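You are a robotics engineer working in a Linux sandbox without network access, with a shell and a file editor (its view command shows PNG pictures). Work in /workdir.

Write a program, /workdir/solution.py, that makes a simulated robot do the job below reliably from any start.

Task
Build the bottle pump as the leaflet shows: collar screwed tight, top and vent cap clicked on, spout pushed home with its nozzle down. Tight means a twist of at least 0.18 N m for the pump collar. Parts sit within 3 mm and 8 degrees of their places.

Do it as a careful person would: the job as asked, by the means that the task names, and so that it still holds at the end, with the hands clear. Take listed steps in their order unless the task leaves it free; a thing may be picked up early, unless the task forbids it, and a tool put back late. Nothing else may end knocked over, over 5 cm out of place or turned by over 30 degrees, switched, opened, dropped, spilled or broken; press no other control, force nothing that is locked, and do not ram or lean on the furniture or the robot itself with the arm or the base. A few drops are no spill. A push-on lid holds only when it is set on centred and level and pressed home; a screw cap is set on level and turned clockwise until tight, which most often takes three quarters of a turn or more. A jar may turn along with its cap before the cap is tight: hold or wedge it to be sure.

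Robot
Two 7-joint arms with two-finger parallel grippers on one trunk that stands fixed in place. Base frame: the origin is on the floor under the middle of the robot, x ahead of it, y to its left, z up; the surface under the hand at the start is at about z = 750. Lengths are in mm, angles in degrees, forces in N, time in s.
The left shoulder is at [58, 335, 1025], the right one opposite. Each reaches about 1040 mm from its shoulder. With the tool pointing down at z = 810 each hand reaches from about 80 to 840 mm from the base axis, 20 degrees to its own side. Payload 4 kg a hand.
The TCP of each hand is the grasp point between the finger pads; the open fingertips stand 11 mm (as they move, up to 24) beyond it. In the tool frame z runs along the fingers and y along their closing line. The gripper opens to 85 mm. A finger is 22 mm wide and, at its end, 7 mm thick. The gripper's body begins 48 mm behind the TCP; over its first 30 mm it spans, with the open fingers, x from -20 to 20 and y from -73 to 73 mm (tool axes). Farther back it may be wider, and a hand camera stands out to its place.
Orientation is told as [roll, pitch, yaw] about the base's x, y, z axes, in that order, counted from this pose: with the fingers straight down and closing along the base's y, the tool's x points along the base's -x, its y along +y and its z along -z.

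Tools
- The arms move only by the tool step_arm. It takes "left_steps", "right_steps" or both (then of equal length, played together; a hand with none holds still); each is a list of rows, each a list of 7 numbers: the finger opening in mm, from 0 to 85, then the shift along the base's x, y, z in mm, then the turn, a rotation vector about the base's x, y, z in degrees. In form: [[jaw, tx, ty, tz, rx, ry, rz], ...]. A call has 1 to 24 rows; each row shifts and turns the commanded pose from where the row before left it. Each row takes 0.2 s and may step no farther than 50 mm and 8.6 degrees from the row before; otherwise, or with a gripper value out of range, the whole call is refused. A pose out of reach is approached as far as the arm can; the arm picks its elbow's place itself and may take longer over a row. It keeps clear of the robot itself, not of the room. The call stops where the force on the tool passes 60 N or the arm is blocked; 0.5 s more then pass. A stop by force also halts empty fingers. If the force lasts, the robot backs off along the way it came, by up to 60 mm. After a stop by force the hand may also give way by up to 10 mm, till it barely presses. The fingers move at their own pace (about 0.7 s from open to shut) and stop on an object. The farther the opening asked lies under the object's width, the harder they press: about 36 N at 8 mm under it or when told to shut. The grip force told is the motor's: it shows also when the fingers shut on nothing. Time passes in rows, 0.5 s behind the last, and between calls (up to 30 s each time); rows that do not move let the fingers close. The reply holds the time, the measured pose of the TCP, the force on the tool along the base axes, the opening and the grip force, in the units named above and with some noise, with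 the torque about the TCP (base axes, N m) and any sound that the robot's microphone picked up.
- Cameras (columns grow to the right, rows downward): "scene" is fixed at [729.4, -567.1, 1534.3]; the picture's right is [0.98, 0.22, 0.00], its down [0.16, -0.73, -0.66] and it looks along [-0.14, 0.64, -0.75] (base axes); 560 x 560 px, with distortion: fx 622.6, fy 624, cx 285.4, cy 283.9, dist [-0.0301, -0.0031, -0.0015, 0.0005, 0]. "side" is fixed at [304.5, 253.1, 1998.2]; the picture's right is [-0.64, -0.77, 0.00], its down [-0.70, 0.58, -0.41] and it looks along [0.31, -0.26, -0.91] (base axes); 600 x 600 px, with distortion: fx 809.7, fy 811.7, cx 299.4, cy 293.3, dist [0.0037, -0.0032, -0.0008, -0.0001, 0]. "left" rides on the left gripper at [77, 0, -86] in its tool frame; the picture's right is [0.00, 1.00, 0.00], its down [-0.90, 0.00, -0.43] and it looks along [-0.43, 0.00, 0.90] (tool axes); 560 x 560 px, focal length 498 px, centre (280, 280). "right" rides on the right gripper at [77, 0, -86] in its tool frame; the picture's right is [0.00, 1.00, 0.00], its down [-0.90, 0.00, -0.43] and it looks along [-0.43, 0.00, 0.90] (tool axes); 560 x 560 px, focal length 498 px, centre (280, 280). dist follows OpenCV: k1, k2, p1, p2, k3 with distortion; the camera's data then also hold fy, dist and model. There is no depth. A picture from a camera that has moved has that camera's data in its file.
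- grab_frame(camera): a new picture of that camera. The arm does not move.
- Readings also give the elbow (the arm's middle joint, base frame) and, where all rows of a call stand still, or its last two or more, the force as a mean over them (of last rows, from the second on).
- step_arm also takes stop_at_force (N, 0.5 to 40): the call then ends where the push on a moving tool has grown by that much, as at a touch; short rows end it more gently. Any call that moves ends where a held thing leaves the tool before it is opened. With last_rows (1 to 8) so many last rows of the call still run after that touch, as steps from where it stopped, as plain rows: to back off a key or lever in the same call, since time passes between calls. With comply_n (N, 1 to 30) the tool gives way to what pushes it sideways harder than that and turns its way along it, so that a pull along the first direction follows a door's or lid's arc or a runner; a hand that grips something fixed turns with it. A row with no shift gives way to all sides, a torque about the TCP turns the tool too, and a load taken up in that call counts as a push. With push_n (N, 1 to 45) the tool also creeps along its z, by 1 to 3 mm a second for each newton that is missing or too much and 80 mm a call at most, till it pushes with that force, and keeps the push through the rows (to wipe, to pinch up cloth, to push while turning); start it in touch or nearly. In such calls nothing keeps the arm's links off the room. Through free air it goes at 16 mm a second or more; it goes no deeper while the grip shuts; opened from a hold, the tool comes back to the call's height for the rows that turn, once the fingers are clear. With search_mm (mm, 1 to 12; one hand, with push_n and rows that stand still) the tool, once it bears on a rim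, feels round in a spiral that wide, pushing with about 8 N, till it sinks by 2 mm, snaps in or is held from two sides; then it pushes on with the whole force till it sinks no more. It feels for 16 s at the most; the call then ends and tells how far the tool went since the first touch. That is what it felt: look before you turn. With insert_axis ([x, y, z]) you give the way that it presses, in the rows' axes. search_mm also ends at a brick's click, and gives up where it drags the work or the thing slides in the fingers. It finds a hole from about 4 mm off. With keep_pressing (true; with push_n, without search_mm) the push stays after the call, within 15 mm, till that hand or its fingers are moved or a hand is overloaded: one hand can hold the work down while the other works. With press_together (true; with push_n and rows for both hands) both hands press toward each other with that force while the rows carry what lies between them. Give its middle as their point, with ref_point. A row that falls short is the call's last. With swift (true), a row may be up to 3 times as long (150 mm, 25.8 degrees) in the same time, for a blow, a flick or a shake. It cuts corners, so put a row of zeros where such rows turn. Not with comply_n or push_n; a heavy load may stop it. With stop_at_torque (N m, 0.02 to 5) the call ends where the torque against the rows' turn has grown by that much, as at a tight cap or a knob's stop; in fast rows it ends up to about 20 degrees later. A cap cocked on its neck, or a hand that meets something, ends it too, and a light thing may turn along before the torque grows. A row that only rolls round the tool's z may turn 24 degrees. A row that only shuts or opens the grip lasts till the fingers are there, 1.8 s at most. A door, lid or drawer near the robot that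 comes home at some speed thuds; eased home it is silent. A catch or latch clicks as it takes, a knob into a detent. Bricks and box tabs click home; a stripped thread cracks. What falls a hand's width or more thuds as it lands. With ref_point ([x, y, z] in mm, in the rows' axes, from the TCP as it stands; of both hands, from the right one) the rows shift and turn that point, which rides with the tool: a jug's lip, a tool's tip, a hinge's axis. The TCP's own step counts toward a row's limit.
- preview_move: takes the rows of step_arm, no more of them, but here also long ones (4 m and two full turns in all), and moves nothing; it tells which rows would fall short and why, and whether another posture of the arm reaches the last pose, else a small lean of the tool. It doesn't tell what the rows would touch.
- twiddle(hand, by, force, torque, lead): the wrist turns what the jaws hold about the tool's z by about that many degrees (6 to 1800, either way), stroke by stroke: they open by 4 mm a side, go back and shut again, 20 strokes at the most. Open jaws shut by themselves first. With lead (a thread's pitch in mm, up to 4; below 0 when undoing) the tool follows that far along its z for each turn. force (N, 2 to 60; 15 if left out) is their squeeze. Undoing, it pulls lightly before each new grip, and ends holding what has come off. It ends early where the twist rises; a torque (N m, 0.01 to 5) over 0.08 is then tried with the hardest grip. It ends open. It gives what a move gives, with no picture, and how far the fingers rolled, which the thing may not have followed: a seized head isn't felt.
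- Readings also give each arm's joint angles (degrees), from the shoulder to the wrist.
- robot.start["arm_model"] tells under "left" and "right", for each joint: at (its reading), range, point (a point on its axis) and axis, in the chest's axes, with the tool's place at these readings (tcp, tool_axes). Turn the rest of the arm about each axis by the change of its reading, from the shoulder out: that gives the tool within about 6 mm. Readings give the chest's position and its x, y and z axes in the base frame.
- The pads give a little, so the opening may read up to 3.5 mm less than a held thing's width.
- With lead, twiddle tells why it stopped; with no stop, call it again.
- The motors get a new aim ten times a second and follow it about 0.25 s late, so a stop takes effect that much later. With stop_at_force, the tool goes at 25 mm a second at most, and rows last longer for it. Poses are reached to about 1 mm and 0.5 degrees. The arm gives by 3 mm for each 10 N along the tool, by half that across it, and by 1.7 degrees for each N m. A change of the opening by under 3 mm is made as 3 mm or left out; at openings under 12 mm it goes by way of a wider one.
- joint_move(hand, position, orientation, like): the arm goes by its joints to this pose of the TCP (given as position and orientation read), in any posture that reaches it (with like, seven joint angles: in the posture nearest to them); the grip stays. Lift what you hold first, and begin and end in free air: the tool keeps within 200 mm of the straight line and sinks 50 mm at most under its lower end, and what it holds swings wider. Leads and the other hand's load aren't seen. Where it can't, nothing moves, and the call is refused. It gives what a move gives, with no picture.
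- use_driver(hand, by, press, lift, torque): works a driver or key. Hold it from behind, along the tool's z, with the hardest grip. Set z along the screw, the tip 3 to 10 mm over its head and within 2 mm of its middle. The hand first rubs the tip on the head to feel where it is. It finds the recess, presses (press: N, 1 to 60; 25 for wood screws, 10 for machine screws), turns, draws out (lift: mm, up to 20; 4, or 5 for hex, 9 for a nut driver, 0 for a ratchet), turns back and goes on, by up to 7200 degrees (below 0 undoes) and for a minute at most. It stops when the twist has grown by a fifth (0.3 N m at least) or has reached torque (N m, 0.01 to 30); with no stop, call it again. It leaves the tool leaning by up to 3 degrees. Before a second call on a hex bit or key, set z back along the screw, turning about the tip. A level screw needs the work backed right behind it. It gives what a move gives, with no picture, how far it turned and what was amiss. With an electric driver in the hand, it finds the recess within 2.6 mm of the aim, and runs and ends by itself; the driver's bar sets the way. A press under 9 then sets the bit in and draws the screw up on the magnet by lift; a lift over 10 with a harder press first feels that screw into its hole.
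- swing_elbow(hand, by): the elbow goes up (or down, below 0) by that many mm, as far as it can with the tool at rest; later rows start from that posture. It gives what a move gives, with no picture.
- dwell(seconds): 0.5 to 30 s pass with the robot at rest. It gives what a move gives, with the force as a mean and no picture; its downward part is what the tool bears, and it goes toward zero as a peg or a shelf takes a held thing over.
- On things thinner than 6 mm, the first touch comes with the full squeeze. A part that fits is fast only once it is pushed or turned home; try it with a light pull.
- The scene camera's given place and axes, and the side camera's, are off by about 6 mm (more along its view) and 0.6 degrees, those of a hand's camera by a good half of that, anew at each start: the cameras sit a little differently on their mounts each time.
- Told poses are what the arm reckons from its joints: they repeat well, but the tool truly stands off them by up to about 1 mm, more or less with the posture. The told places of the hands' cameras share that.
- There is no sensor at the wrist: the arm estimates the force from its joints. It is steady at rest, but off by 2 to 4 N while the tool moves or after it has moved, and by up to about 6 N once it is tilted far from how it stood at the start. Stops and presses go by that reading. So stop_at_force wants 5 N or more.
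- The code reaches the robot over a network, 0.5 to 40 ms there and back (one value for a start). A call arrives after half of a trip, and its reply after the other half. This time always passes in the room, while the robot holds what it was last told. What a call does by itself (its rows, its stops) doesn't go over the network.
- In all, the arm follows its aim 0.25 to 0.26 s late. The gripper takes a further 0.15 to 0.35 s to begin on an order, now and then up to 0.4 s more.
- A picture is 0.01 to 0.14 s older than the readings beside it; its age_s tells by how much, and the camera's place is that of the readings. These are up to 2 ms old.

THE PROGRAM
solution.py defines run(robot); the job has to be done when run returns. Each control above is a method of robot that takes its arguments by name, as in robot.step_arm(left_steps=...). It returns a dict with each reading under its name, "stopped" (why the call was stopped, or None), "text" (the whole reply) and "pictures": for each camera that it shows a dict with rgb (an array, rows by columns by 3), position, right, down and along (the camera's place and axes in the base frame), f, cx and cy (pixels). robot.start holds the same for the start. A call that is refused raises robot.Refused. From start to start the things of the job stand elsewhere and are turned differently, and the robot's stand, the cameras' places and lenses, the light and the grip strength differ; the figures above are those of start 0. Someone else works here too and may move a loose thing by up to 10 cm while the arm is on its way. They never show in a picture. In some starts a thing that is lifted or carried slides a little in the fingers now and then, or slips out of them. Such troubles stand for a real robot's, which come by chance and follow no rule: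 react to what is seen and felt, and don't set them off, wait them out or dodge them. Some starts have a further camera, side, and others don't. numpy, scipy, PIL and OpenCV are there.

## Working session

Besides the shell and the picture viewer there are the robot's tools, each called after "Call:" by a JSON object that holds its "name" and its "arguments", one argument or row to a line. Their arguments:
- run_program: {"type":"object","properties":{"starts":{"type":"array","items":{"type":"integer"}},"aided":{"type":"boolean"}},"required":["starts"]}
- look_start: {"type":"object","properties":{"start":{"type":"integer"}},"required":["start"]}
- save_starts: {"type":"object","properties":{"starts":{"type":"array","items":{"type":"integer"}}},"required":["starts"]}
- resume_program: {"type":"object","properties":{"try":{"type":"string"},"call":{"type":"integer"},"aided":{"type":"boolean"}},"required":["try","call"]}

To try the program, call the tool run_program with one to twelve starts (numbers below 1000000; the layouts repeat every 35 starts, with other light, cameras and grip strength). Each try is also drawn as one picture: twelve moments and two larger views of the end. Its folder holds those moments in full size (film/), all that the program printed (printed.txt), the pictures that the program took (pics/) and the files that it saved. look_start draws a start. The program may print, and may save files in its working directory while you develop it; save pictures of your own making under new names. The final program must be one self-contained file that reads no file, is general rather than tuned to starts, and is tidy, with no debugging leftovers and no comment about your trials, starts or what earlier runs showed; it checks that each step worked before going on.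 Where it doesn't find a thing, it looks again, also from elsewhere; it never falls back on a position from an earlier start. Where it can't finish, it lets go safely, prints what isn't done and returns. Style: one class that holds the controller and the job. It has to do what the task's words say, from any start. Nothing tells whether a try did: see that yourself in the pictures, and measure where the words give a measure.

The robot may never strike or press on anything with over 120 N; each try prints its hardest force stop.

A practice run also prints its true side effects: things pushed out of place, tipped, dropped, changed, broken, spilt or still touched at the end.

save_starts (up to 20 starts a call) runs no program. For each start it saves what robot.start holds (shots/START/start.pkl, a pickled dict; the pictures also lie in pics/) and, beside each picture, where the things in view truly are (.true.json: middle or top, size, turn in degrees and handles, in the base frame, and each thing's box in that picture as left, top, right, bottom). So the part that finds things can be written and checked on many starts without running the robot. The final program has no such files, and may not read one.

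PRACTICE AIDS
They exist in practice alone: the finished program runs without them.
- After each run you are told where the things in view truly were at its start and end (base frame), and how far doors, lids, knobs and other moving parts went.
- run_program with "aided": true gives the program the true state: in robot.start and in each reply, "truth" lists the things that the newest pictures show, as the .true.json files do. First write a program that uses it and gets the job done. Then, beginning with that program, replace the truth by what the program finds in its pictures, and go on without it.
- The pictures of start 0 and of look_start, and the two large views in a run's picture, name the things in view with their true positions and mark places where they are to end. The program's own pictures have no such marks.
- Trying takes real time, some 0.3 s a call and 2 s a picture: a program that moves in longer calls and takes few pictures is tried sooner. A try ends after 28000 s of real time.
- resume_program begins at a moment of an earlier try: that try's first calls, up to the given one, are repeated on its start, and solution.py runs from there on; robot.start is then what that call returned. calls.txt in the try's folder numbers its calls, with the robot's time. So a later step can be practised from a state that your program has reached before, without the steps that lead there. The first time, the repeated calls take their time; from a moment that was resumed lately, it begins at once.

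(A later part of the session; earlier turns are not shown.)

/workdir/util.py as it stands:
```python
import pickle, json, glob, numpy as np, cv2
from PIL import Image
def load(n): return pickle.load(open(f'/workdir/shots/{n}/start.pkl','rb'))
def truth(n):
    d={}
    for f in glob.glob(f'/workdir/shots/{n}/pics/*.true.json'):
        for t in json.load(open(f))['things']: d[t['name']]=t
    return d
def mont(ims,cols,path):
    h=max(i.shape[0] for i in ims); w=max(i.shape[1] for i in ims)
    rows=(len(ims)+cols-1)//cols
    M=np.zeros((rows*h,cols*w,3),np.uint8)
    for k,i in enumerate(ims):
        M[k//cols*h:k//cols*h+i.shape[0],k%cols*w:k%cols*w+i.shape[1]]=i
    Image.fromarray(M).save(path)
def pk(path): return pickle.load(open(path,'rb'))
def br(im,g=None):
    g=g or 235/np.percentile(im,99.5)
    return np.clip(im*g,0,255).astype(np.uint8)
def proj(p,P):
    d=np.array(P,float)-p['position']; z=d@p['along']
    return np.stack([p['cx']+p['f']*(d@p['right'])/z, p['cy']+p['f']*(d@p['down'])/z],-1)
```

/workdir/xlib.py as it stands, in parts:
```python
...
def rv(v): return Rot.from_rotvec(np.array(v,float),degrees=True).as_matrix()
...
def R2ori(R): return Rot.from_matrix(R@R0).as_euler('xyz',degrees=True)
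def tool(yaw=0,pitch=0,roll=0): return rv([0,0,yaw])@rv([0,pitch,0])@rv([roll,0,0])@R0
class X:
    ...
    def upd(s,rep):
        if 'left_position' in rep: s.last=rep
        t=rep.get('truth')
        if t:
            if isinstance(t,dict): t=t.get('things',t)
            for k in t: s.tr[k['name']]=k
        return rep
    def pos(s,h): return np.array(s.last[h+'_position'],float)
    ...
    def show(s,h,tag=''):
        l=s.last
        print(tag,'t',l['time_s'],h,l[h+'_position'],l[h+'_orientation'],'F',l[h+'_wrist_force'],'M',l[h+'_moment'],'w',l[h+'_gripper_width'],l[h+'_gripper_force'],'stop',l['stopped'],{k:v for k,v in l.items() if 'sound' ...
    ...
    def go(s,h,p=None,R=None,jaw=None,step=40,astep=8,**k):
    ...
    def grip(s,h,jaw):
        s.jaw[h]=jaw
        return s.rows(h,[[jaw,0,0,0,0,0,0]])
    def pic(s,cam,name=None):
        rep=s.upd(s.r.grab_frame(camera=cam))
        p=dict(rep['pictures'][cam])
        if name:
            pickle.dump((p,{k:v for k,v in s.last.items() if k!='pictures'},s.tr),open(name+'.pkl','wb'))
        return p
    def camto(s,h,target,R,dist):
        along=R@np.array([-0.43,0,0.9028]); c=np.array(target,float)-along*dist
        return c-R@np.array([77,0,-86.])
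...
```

```bash
cd /workdir; head -c 5500 runs/005_start0/printed.txt | grep -v -E "^(right_|chest)"; cat runs/005_start0/calls.txt | head -12; ls runs/005_start0/film
```

```text
{'stopped': None, 'text': 'left hand would fall short: row 1 (row 1: joint 4 at its end (1 is at the shoulder); short by 44.0 mm and 0.0 degrees; no clear posture reaches the last pose from here; it does with the tool turned by [-30.0, 0.0, 0.0] degrees about the base axes)', 'left hand would fall short': 'row 1 (row 1: joint 4 at its end (1 is at the shoulder); short by 44.0 mm and 0.0 degrees; no clear posture reaches the last pose from here; it does with the tool turned by [-30.0, 0.0, 0.0] degrees about the base axes)', 'truth': [{'name': 'pump body', 'centre': [630.0, -94.0, 801.0], 'size': [103.0, 72.0, 92.0], 'yaw': 100.0, 'tilt': 0, 'foot_top_z': [755.0, 847.0]}, {'name': 'pump valve', 'centre': [666.0, 177.0, 771.0], 'size': [14.0, 14.0, 32.0], 'yaw': 101.0, 'tilt': 0, 'foot_top_z': [755.0, 787.0]}, {'name': 'pump spring', 'centre': [715.0, 18.0, 775.0], 'size': [29.0, 29.0, 40.0], 'yaw': -2.0, 'tilt': 0, 'foot_top_z': [755.0, 795.0]}, {'name': 'spring cap', 'centre': [827.0, 109.0, 758.0], 'size': [30.0, 30.0, 16.0], 'yaw': 88.0, 'tilt': 0, 'foot_top_z': [750.0, 766.0]}, {'name': 'pump bellows', 'centre': [670.0, 110.0, 784.0], 'size': [49.0, 49.0, 58.0], 'yaw': 15.0, 'tilt': 0, 'foot_top_z': [755.0, 813.0]}, {'name': 'pump spout', 'centre': [694.0, -22.0, 764.0], 'size': [110.0, 18.0, 43.0], 'yaw': -10.0, 'tilt': 95, 'foot_top_z': [750.0, 777.0]}, {'name': 'vent cap', 'centre': [661.0, 4.0, 764.0], 'size': [16.0, 16.0, 18.0], 'yaw': 154.0, 'tilt': 0, 'foot_top_z': [755.0, 773.0]}, {'name': 'pump collar', 'centre': [748.0, -195.0, 764.0], 'size': [58.0, 58.0, 18.0], 'yaw': -90.0, 'tilt':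 0, 'foot_top_z': [755.0, 773.0]}, {'name': 'pump top', 'centre': [628.0, -190.0, 767.0], 'size': [52.0, 52.0, 24.0], 'yaw': -90.0, 'tilt': 0, 'foot_top_z': [755.0, 779.0]}, {'name': 'pump kit tray', 'centre': [688.0, 10.0, 773.0], 'size': [520.0, 240.0, 46.0], 'yaw': -90.0, 'tilt': 0, 'foot_top_z': [750.0, 796.0]}], 'pictures': {}}
{'stopped': None, 'text': 'left hand would fall short: row 2 (row 2: joint 4 at its end (1 is at the shoulder); short by 44.0 mm and 0.0 degrees; no clear posture reaches the last pose from here; it does with the tool turned by [-25.0, -17.0, 0.0] degrees about the base axes)', 'left hand would fall short': 'row 2 (row 2: joint 4 at its end (1 is at the shoulder); short by 44.0 mm and 0.0 degrees; no clear posture reaches the last pose from here; it does with the tool turned by [-25.0, -17.0, 0.0] degrees about the base axes)', 'truth': [{'name': 'pump body', 'centre': [630.0, -94.0, 801.0], 'size': [103.0, 72.0, 92.0], 'yaw': 100.0, 'tilt': 0, 'foot_top_z': [755.0, 847.0]}, {'name': 'pump valve', 'centre': [666.0, 177.0, 771.0], 'size': [14.0, 14.0, 32.0], 'yaw': 101.0, 'tilt': 0, 'foot_top_z': [755.0, 787.0]}, {'name': 'pump spring', 'centre': [715.0, 18.0, 775.0], 'size': [29.0, 29.0, 40.0], 'yaw': -2.0, 'tilt': 0, 'foot_top_z': [755.0, 795.0]}, {'name': 'spring cap', 'centre': [827.0, 109.0, 758.0], 'size': [30.0, 30.0, 16.0], 'yaw': 88.0, 'tilt': 0, 'foot_top_z': [750.0, 766.0]}, {'name': 'pump bellows', 'centre': [670.0, 110.0, 784.0], 'size': [49.0, 49.0, 58.0], 'yaw': 15.0, 'tilt': 0, 'foot_top_z': [755.0, 813.0]}, {'name': 'pump spout', 'centre': [694.0, -22.0, 764.0], 'size': [110.0, 18.0, 43.0], 'yaw': -10.0, 'tilt': 95, 'foot_top_z': [750.0, 777.0]}, {'name': 'vent cap', 'centre': [661.0, 4.0, 764.0], 'size': [16.0, 16.0, 18.0], 'yaw':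 154.0, 'tilt': 0, 'foot_top_z': [755.0, 773.0]}, {'name': 'pump collar', 'centre': [748.0, -195.0, 764.0], 'size': [58.0, 58.0, 18.0], 'yaw': -90.0, 'tilt': 0, 'foot_top_z': [755.0, 773.0]}, {'name': 'pump top', 'centre': [628.0, -190.0, 767.0], 'size': [52.0, 52.0, 24.0], 'yaw': -90.0, 'tilt': 0, 'foot_top_z': [755.0, 779.0]}, {'name': 'pump kit tray', 'centre': [688.0, 10.0, 773.0], 'size': [520.0, 240.0, 46.0], 'yaw': -90.0, 'tilt': 0, 'foot_top_z': [750.0, 796.0]}], 'pictures': {}}
{'stopped': None, 'text': 'left hand would fall short: row 1, 2 (row 1: joint 6, 7 at its end (1 is at the shoulder); short by 2.0 mm and 87.0 degrees; no clear posture reaches the last pose from here; it does with the tool turned by [-17.0, -25.0, 0.0] degrees about the base axes)', 'left hand would fall short': 'row 1, 2 (row 1: joint 6, 7 at its end (1 is at the shoulder); short by 2.0 mm and 87.0 degrees; no clear posture reaches the last pose from here; it does with the tool turned by [-17.0, -25.0, 0.0] degrees about the base axes)', 'truth': [{'name': 'pump body', 'centre': [630.0, -94.0, 801.0], 'size': [103.0, 72.0, 92.0], 'yaw': 100.0, 'tilt': 0, 'foot_top_z': [755.0, 847.0]}, {'name': 'pump valve', 'centre': [666.0, 177.0, 771.0], 'size': [14.0, 14.0, 32.0], 'yaw': 101.0, 'tilt': 0, 'foot_top_z': [755.0, 787.0]}, {'name': 'pump spring', 'centre': [715.0, 18.0, 775.0], 'size': [29.0, 29.0, 40.0], 'yaw': -2.0, 'tilt': 0, 'foot_top_z': [755.0, 795.0]}, {'name': 'spring cap', 'centre': [827.0, 109.0, 758.0], 'size': [30.0, 30.0, 16.0], 'yaw': 88.0, 'tilt': 0, 'foot_top_z': [750.0, 766.0]}, {'name': 'pump bellows', 'centre': [670.0, 110.0, 784.0], 'size': [49.0, 49.0, 58.0], 'yaw': 15.0, 'tilt': 0, 'foot_top_z': [755.0, 813.0]}, {'name': 'pump spout', 'centre': [694.0, -22.0, 764.0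], 'size': [110.0, 18.0, 43.0], 'yaw': -10.0, 'tilt': 95, 'foot_top_z': [750.0, 777.0]}, {'name': 'vent cap', 'centre': [661.0, 4.0, 764.0], 'size': [16.0, 16.0, 18.0], 'yaw': 154.0, 'tilt': 0, 'foot_top_z': [755.0, 773.0]}, {'name': 'pump collar', 'centre': [748.0, -19
1 0.1 s preview_move
2 0.1 s preview_move
3 0.1 s preview_move
4 0.1 s preview_move
5 0.1 s preview_move
6 1.4 s step_arm
7 9.9 s joint_move
8 18.4 s joint_move
9 22.1 s joint_move
10 24.4 s step_arm
11 25.7 s step_arm
12 26.6 s step_arm
00_0s.png
01_10s.png
02_10s.png
03_18s.png
04_18s.png
05_24s.png
06_24s.png
07_31s.png
08_31s.png
09_37s.png
10_37s.png
11_40s.png
```

View /workdir/runs/005_start0/film.png

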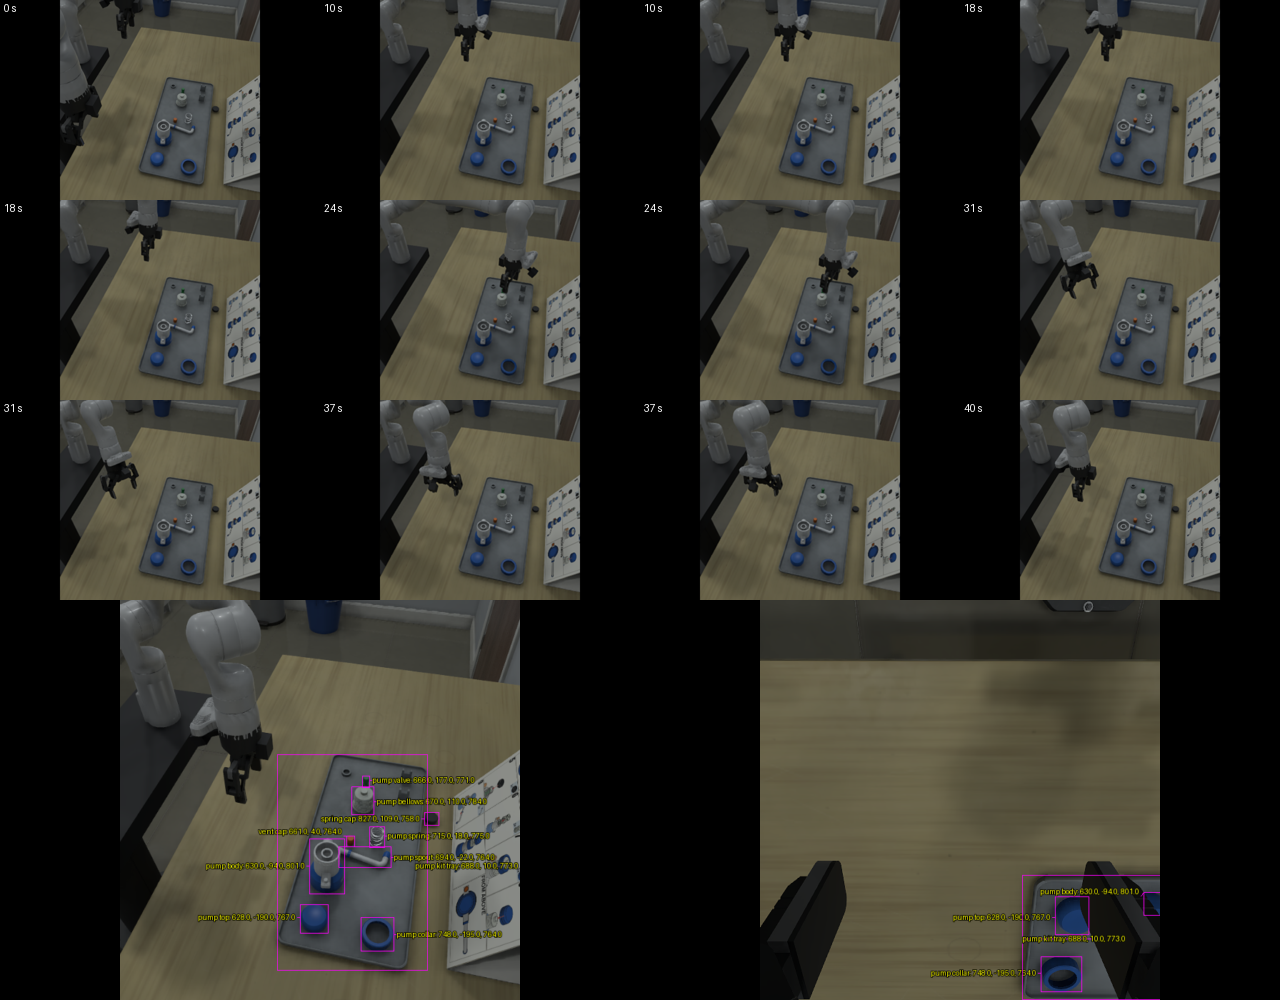

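```bash
cd /workdir; cat >> util.py <<'E'
def projd(p,P):
    d=np.array(P,float)-p['position']; z=d@p['along']
    a=(d@p['right'])/z; b=(d@p['down'])/z
    if 'dist' in p:
        k1,k2,p1,p2,k3=p['dist']; r=a*a+b*b; k=1+k1*r+k2*r*r+k3*r**3
        a,b=a*k+2*p1*a*b+p2*(r+2*a*a), b*k+p1*(r+2*b*b)+2*p2*a*b
    return np.stack([p['cx']+p['f']*a, p['cy']+p.get('fy',p['f'])*b],-1)
E
python3 -c "
from util import *
ims=[]
xs=np.arange(1000,150,-2.5); ys=np.arange(550,-450,-2.5)
Y,Xx=np.meshgrid(ys,xs)
P=np.stack([Xx,Y,np.full_like(Xx,752)],-1)
for n in range(20):
    s=load(n); p=s['pictures']['side']
    uv=projd(p,P).astype(np.float32)
    im=br(cv2.remap(p['rgb'],uv[...,0],uv[...,1],cv2.INTER_LINEAR))
    for x in (300,400): cv2.line(im,(0,int((1000-x)/2.5)),(400,int((1000-x)/2.5)),(255,0,0),1)
    cv2.line(im,(220,0),(220,400),(255,0,0),1)
    cv2.putText(im,str(n),(5,20),0,0.7,(255,255,0),2)
    ims.append(im)
mont(ims,4,'v/a.png')
"
```

```text
(no output)
```

View /workdir/v/a.png

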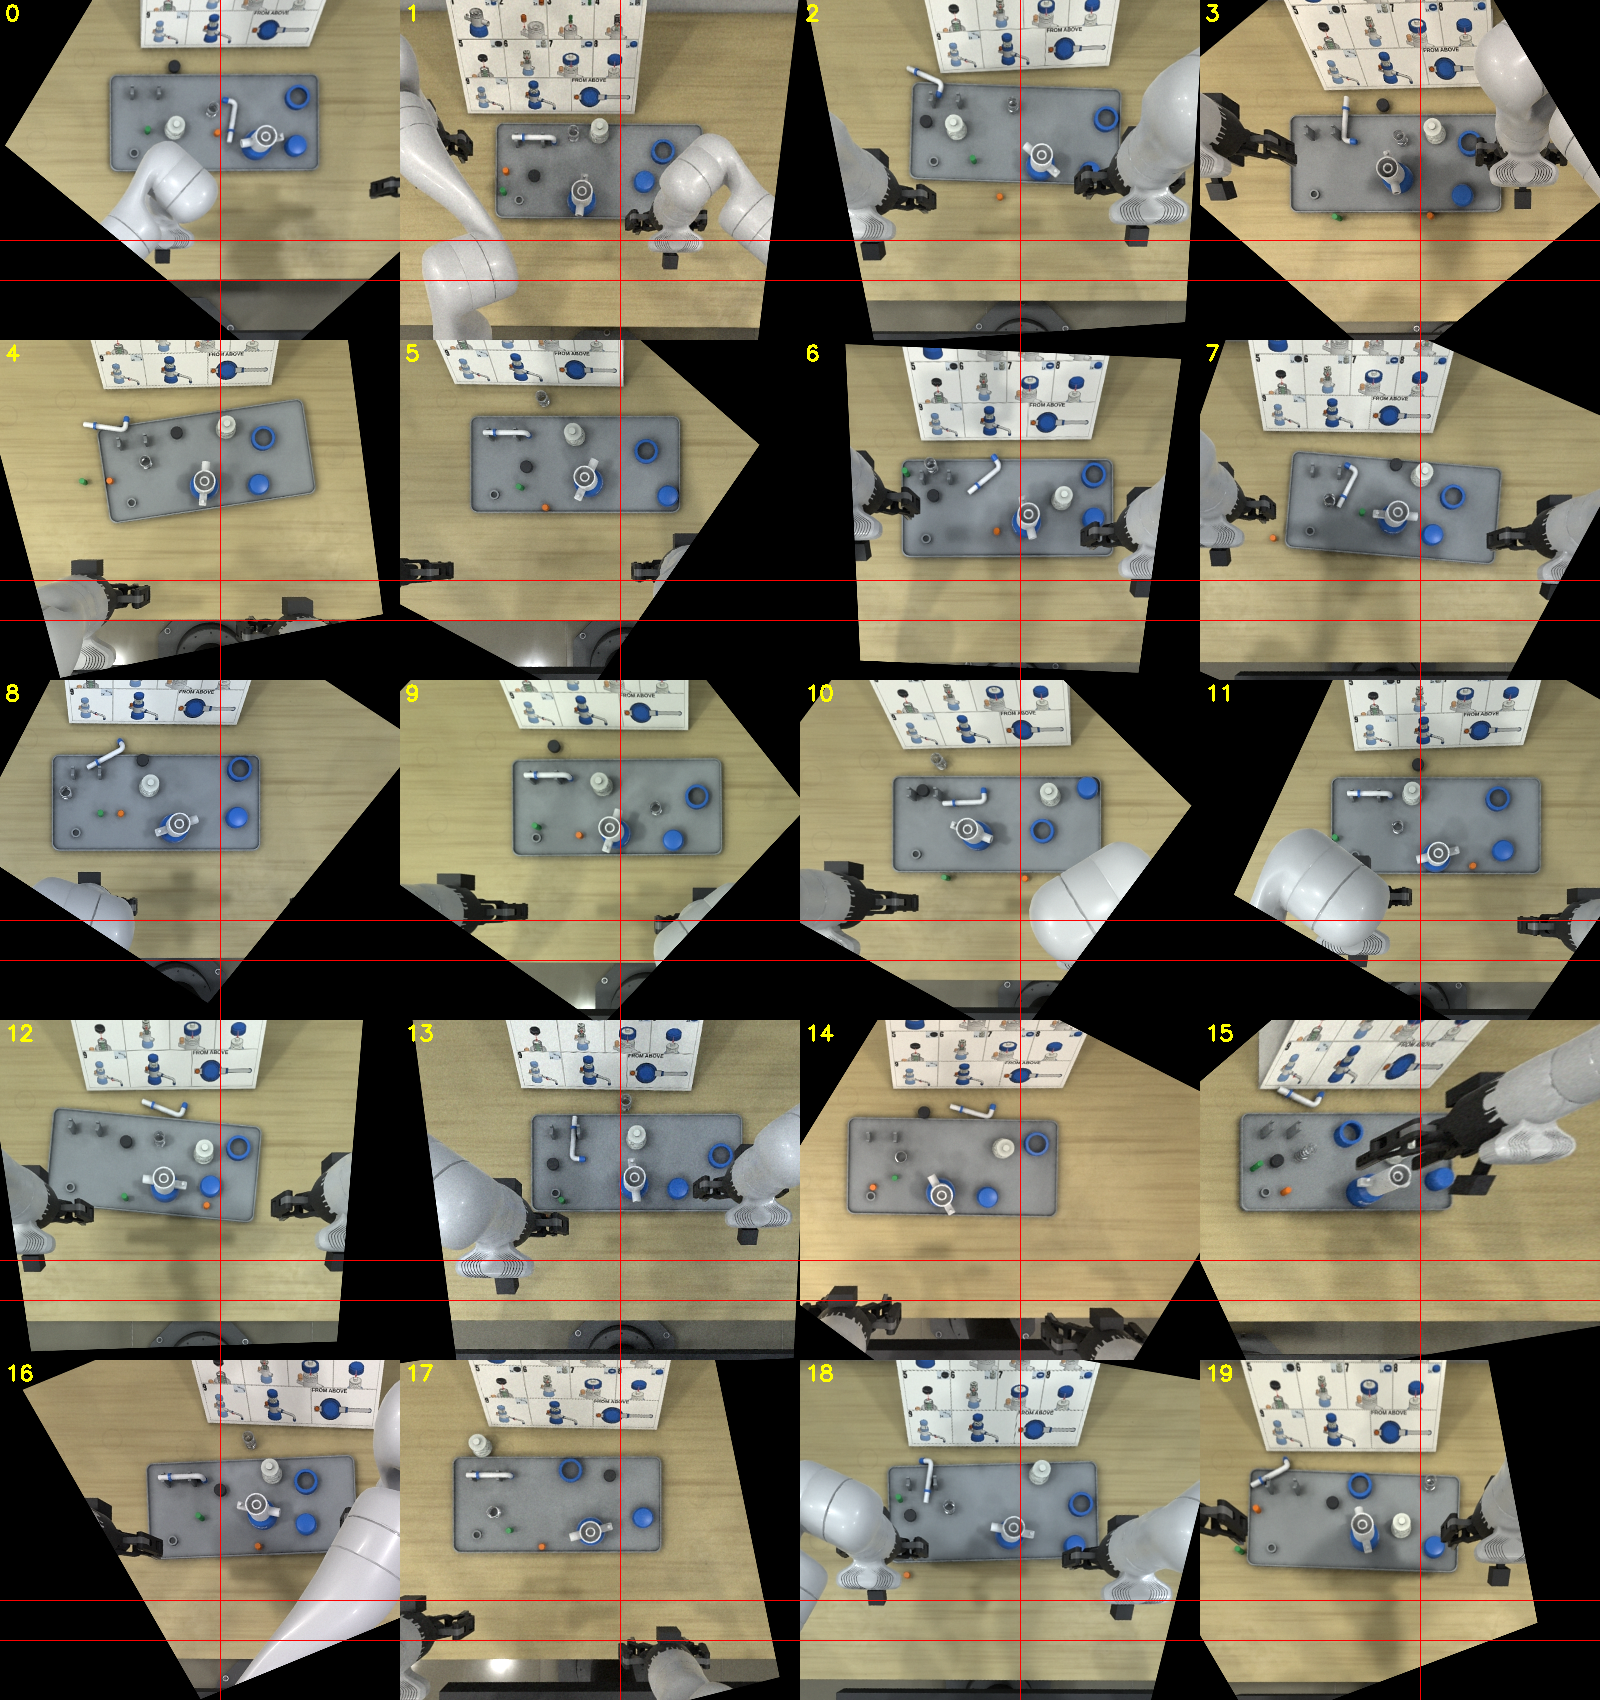

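```bash
cd /workdir; cat >> xlib.py <<'E'
def jm(x,h,p,R,like=None):
    k={} if like is None else dict(like=[float(a) for a in like])
    return x.upd(x.r.joint_move(hand=h,position=[float(a) for a in p],orientation=[float(a) for a in R2ori(R)],**k))
E
cat > e3.py <<'E'
def run(robot):
    x=X(robot); T=dict(x.tr)
    Rr=tool(90,-64.5)
    H=np.array([420,60,950.])
    jm(x,'right',x.camto('right',H-[0,0,10],Rr,170),Rr); x.show('right'); print(x.last['right_joint angles'])
    jm(x,'left',[500,250,950],tool(90),[21,25,7,92,-3,63,77])
    for name,gz,w,yaw in [('pump valve',787-2,14,180),('vent cap',773-1,16,180),('spring cap',771+1,30,120),('pump spring',795-2,29,90),('pump bellows',800,40,90),('pump spout',797,14,90),('pump top',779-3,52,90),('pump body',845,48,83)]:
        t=T[name]; c=np.array(t['centre'],float); c[2]=gz
        R=tool(yaw)
        x.go('left',[c[0],c[1],950],R,jaw=w+16)
        x.go('left',c+[0,0,10],R); x.go('left',c,R,stop_at_force=8)
        x.grip('left',max(0,w-5)); x.show('left',name); c=x.pos('left')
        n=name.split()[-1] if name!='vent cap' else 'vent'
        x.go('left',[c[0],c[1],950],R)
        x.pic('left','hand_'+n)
        x.go('left',H+[0,0,{'body':35,'bellows':10}.get(n,0)],tool({'spout':180,'body':0}.get(n,90)))
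        x.pic('right','side_'+n)
        if n in('body','spout'):
            x.go('left',None,tool(90)); x.pic('right','side2_'+n)
        x.go('left',None,rv([-50,0,0])@tool(90))
        x.pic('right','under_'+n)
        x.go('left',None,tool(90))
        x.go('left',[c[0],c[1],950],R)
        x.go('left',c+[0,0,10],R); x.go('left',c,R,stop_at_force=8)
        x.grip('left',w+14)
        x.go('left',[c[0],c[1],950],R)
E
cat xlib.py e3.py > solution.py
```

```text
(no output)
```

Call:
{"name": "run_program", "arguments": {
  "starts": [1],
  "aided": true
}}

```text
start 1: the program ran to its end; ended at 194 s after 134 calls; force stops 0; side effects: none; picture: runs/006_start1/film.png
truly, at the start (base frame, mm): pump body middle [512.0, 103.0, 801.0], turned 173.0 degrees; pump valve middle [531.0, 298.0, 771.0], turned 5.0 degrees; pump spring middle [675.0, 125.0, 775.0], turned 82.0 degrees; spring cap middle [573.0, 222.0, 763.0], turned -107.0 degrees; pump bellows middle [680.0, 61.0, 784.0], turned -152.0 degrees; pump spout middle [658.0, 220.0, 781.0], turned -90.0 degrees; vent cap middle [584.0, 293.0, 764.0], turned -133.0 degrees; pump collar middle [636.0, -99.0, 764.0], turned 97.0 degrees; pump top middle [560.0, -53.0, 767.0], turned 99.0 degrees; pump kit tray middle [588.0, 60.0, 773.0], turned -90.0 degrees; pump leaflet middle [830.0, 182.0, 883.0], turned -90.0 degrees
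truly, at the end (base frame, mm): pump body middle [517.0, 135.0, 801.0], turned 173.0 degrees; pump valve middle [531.0, 298.0, 771.0], turned 8.0 degrees; pump spring middle [675.0, 125.0, 775.0], turned 81.0 degrees; spring cap middle [596.0, 135.0, 763.0], turned -102.0 degrees; pump bellows middle [679.0, 61.0, 784.0], turned -152.0 degrees; pump spout middle [658.0, 221.0, 781.0], turned -90.0 degrees; vent cap middle [584.0, 292.0, 764.0], turned -132.0 degrees; pump collar middle [636.0, -99.0, 764.0], turned 97.0 degrees; pump top middle [560.0, -53.0, 767.0], turned 100.0 degrees; pump kit tray middle [588.0, 60.0, 773.0], turned -90.0 degrees; pump leaflet middle [830.0, 182.0, 883.0], turned -90.0 degrees
 t 9.1 right [420.0, 1.3, 972.4] [-0.2, -64.6, 90.3] F [-1.4, 0.9, -1.5] M [0.08, -0.04, -0.22] w 85.2 0.1 stop None {}
[-5.2, 33.0, -18.0, 120.8, -81.2, 54.4, -31.7]
pump valve t 28.1 left [531.5, 298.1, 786.0] [-0.2, 0.0, -179.7] F [-0.2, -1.3, 3.1] M [0.24, 0.2, 0.02] w 14.0 19.9 stop None {}
STOP stopped in row 1 (left hand): the force on the tool changed by as much as was asked; the commanded pose now lies on the row's line, as far along as the tool got
vent cap t 50.2 left [583.7, 292.2, 780.4] [0.0, 0.1, 179.9] F [-1.0, -1.3, -0.5] M [0.26, -0.12, -0.06] w 16.0 21.0 stop None {}
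STOP stopped in row 1 (left hand): the force on the tool changed by as much as was asked; the commanded pose now lies on the row's line, as far along as the tool got
spring cap t 73.3 left [573.7, 221.4, 778.7] [-0.1, 0.0, 120.2] F [1.2, -1.4, 2.5] M [0.24, 0.31, -0.05] w 25.2 0.1 stop None {}
pump spring t 94.2 left [674.9, 125.2, 792.7] [-0.2, 0.1, 90.4] F [-0.2, -1.4, -0.3] M [0.27, -0.14, 0.1] w 28.4 16.4 stop None {}
pump bellows t 113.5 left [679.9, 60.7, 800.3] [0.2, 0.1, 89.9] F [0.4, -1.3, -0.7] M [0.26, 0.13, -0.07] w 42.0 25.5 stop None {}
pump spout t 133.5 left [657.6, 220.4, 796.3] [-0.2, -0.1, 90.4] F [0.2, -3.1, -0.6] M [0.45, -0.1, 0.04] w 11.6 19.1 stop None {}
pump top t 159.3 left [560.2, -53.2, 775.8] [-0.1, 0.4, 90.0] F [-0.3, -2.0, -1.6] M [0.36, -0.14, -0.09] w 51.2 16.4 stop None {}
STOP stopped in row 5 (left hand): the arm was blocked (hand on the other arm); the commanded pose is now the measured one
pump body t 177.7 left [511.9, 102.7, 846.0] [0.2, 0.3, 82.8] F [1.3, -0.3, -0.7] M [0.12, 0.11, -0.11] w 50.0 24.9 stop None {}
STOP stopped in row 1 (left hand): the force on the tool changed by as much as was asked; the commanded pose now lies on the row's line, as far along as the tool got
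```

```bash
cd /workdir; python3 -c "
from util import *
d='runs/006_start1/'
g=lambda n: br(pk(d+n+'.pkl')[0]['rgb'])[::-1,::-1]
c=lambda n: cv2.resize(g(n)[120:400,140:420],None,fx=1.5,fy=1.5,interpolation=cv2.INTER_CUBIC)
mont([c(a+'_'+k) for a in ('side','under') for k in 'valve vent spring bellows'.split()],4,'v/a.png')
mont([g(k) for k in 'side_body side2_body under_body side_spout side_top under_top'.split()],3,'v/b.png')
"
```

```text
(no output)
```

View /workdir/v/a.png

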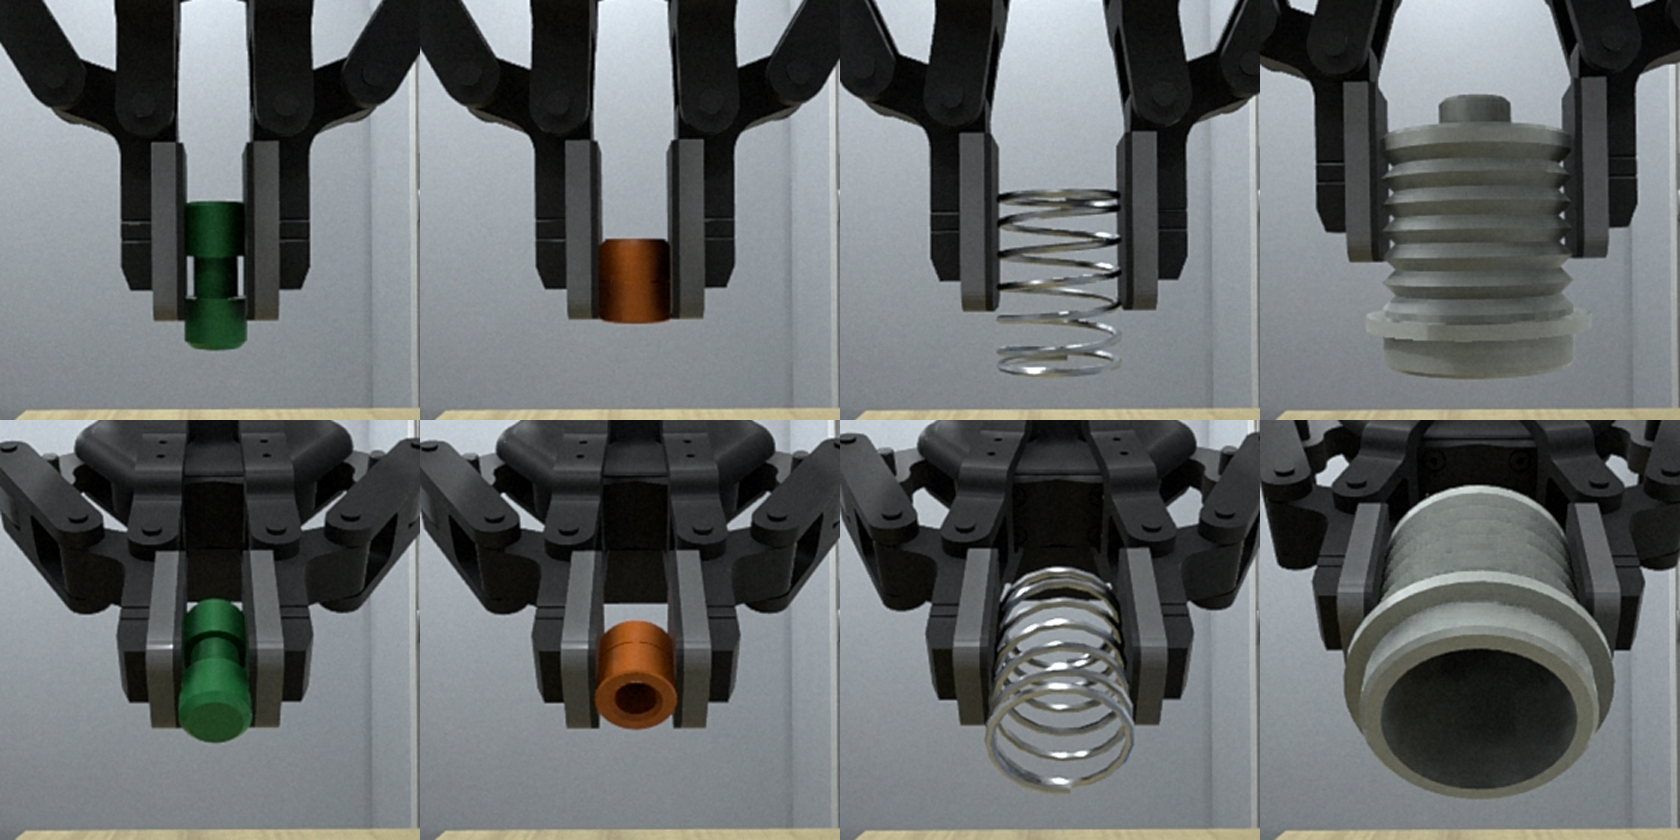

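View /workdir/v/b.png

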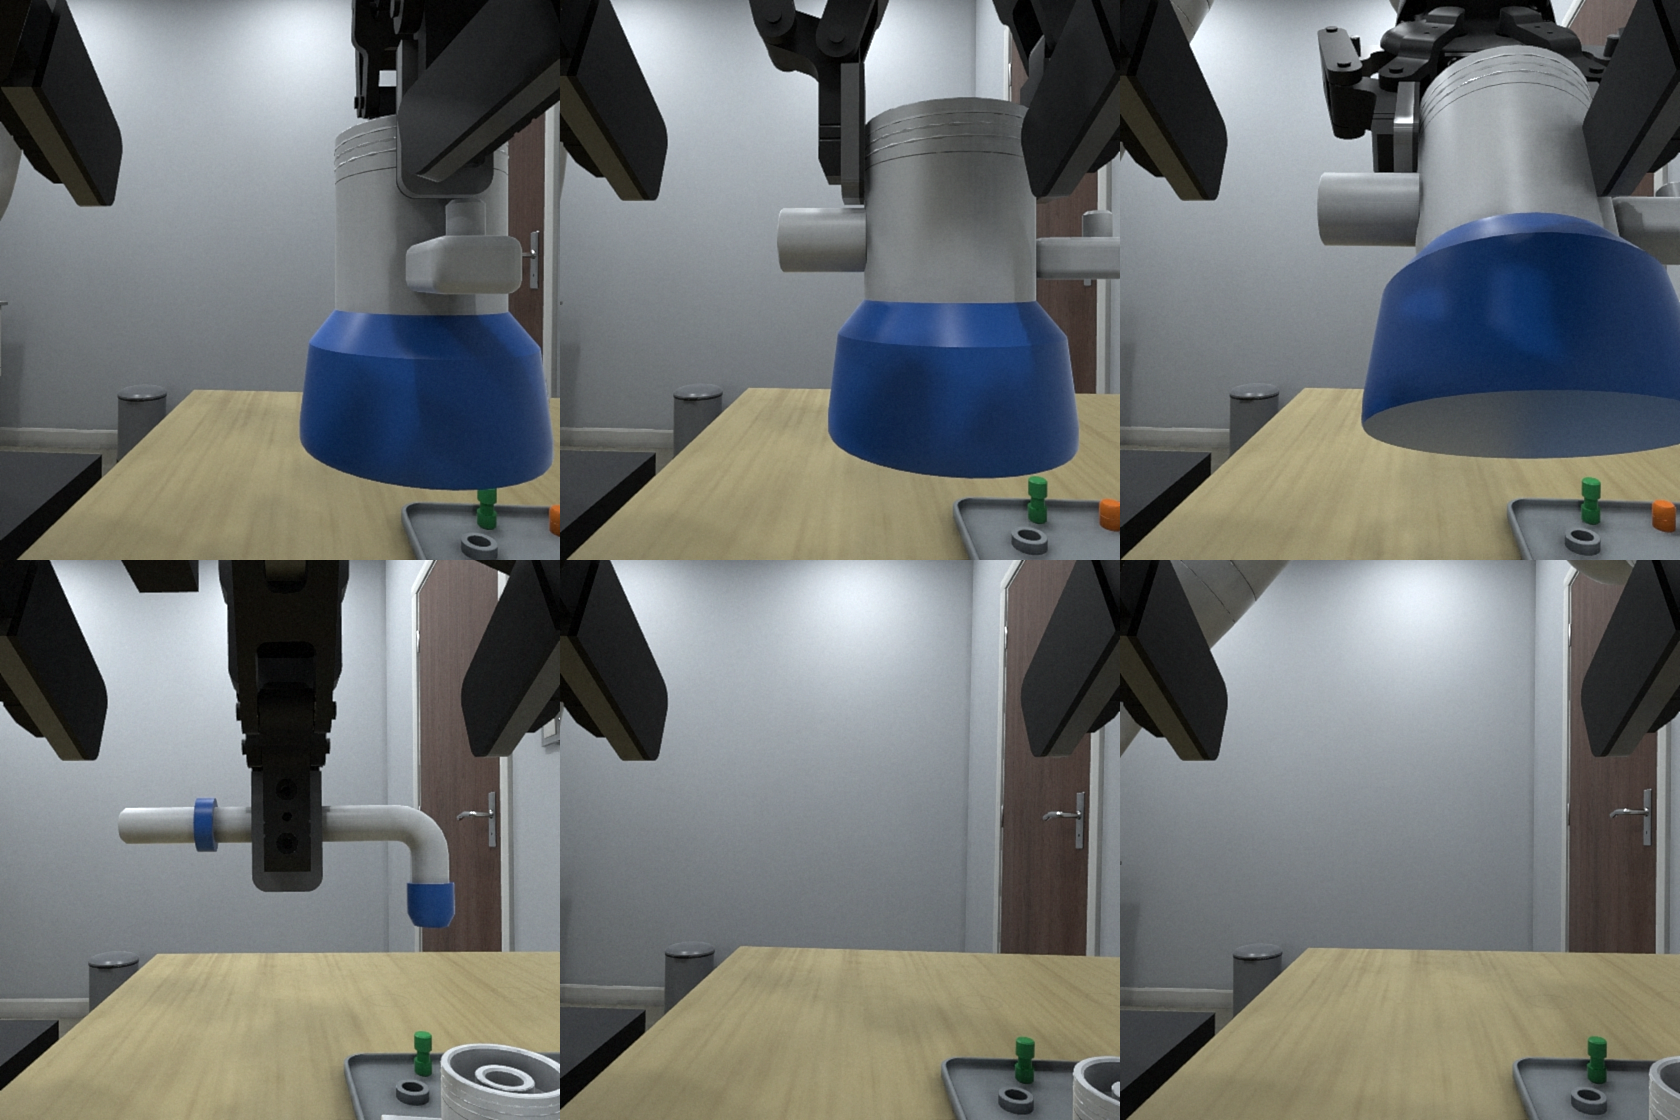

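```bash
cd /workdir; cat >> util.py <<'E'
def ortho(p,o,ex,ez,xr,zr,s=8,grid=5):
    xs=np.arange(xr[0],xr[1],1/s); zs=np.arange(zr[1],zr[0],-1/s)
    A,B=np.meshgrid(xs,zs)
    P=np.array(o,float)+A[...,None]*np.array(ex)+B[...,None]*np.array(ez)
    uv=proj(p,P).astype(np.float32)
    im=cv2.remap(br(p['rgb']),uv[...,0],uv[...,1],cv2.INTER_CUBIC).copy()
    for x in range(int(xr[0]),int(xr[1])):
        u=int((x-xr[0])*s); cv2.line(im,(u,0),(u,12 if x%5==0 else 5),(255,0,0),1)
        if x%10==0: cv2.putText(im,str(x),(u-8,26),0,0.45,(255,0,0),1)
    for z in range(int(zr[0]),int(zr[1])):
        v=int((zr[1]-z)*s); cv2.line(im,(0,v),(12 if z%5==0 else 5,v),(255,0,0),1)
        if z%10==0: cv2.putText(im,str(z),(14,v+4),0,0.45,(255,0,0),1)
    return im
E
python3 -c "
from util import *
d='runs/006_start1/'
ims=[]
for k in 'valve vent bellows'.split():
    p,l,t=pk(d+'side_'+k+'.pkl'); print(l['left_position'],l['left_orientation'],p['position'],p['along'])
    ims.append(ortho(p,l['left_position'],[1,0,0],[0,0,1],(-30,30),(-55,25)))
mont(ims,3,'v/a.png')
p,l,t=pk(d+'side2_body.pkl');print(l['left_position'],l['left_orientation'],p['position'],p['along'])
a=ortho(p,l['left_position'],[1,0,0],[0,0,1],(-60,50),(-100,10),7)
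p,l,t=pk(d+'side_spout.pkl');print(l['left_position'],l['left_orientation'],p['position'],p['along'])
b=ortho(p,l['left_position'],[1,0,0],[0,0,1],(-60,60),(-50,20),7)
mont([a,b],2,'v/b.png')
"
```

```text
[419.7, 60.2, 949.2] [0.0, -0.2, 90.2] [ 419.8 -109.6  939.9] [-1.3e-03  1.0e+00  8.0e-04]
[419.2, 59.0, 950.0] [0.0, -0.2, 90.2] [ 419.8 -110.   939.9] [-1.3e-03  1.0e+00  9.0e-04]
[420.0, 59.8, 959.8] [-0.4, -0.3, 89.9] [ 419.9 -110.   939.7] [-0.0015  1.      0.0011]
[420.8, 59.3, 984.2] [-0.3, 0.2, 88.8] [396.3 -96.1 938.1] [-0.0417  0.9991 -0.0074]
[420.3, 60.0, 950.4] [0.3, 0.2, 179.9] [ 419.9 -110.   939.8] [-0.0016  1.      0.001 ]
```

View /workdir/v/a.png

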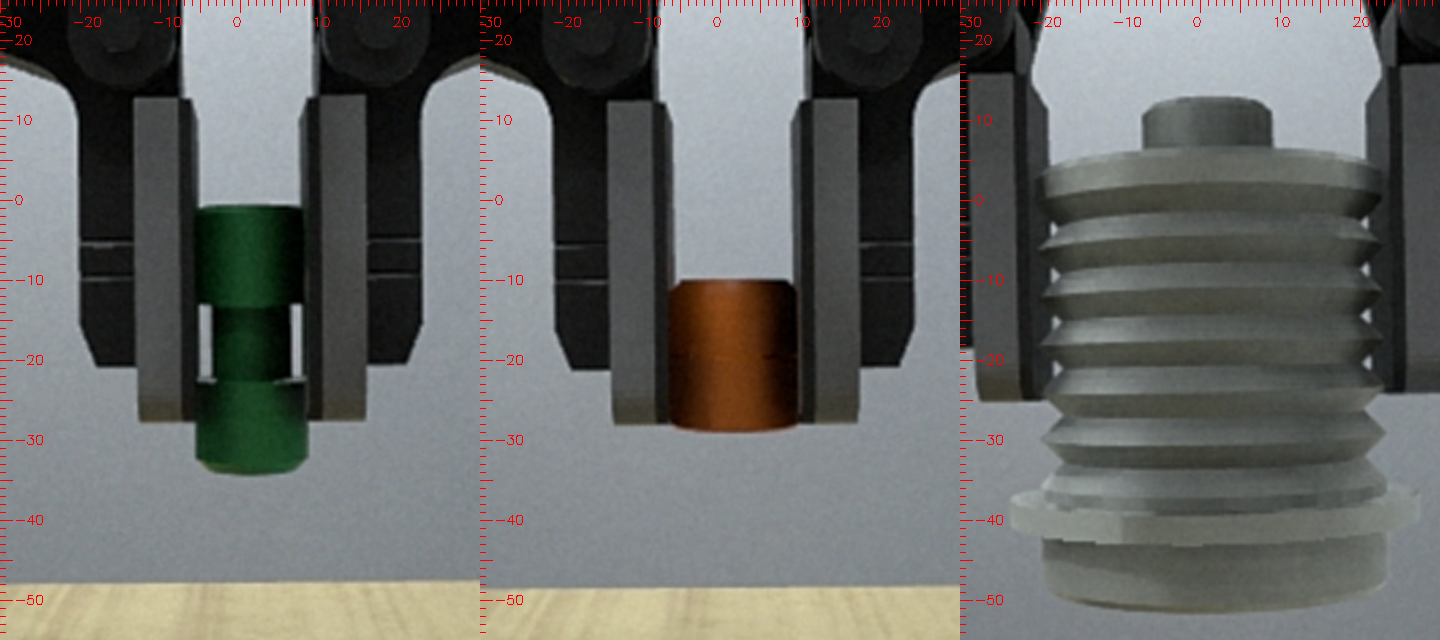

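View /workdir/v/b.png

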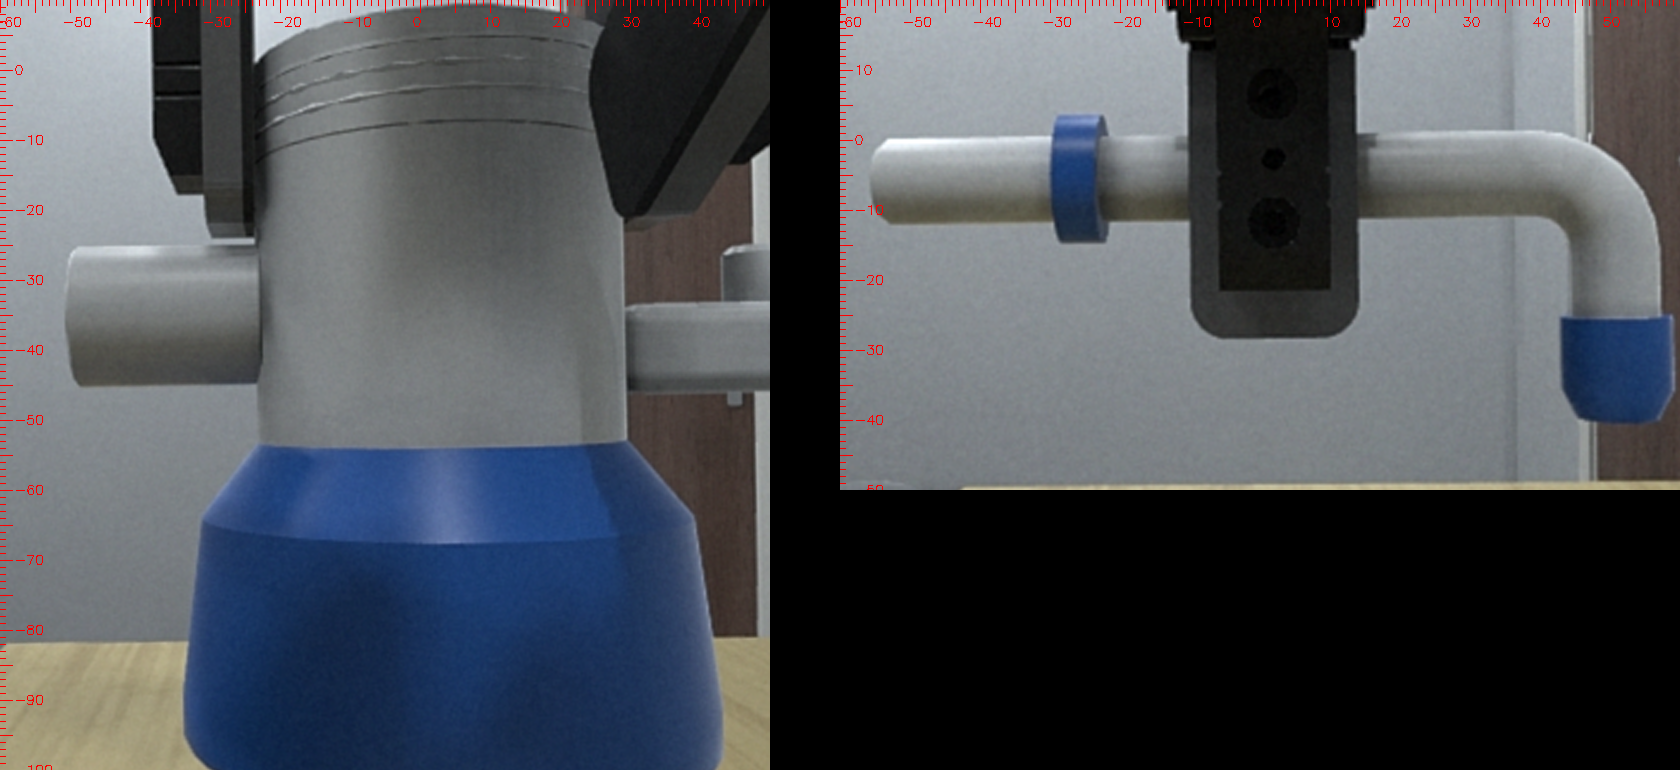

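```bash
cd /workdir; python3 -c "
from util import *
d='runs/006_start1/'
g=lambda n: br(pk(d+n+'.pkl')[0]['rgb'])[160:,80:480]
mont([g('hand_'+k) for k in 'valve vent cap spring bellows spout top body'.split()],4,'v/a.png')
"
```

```text
(no output)
```

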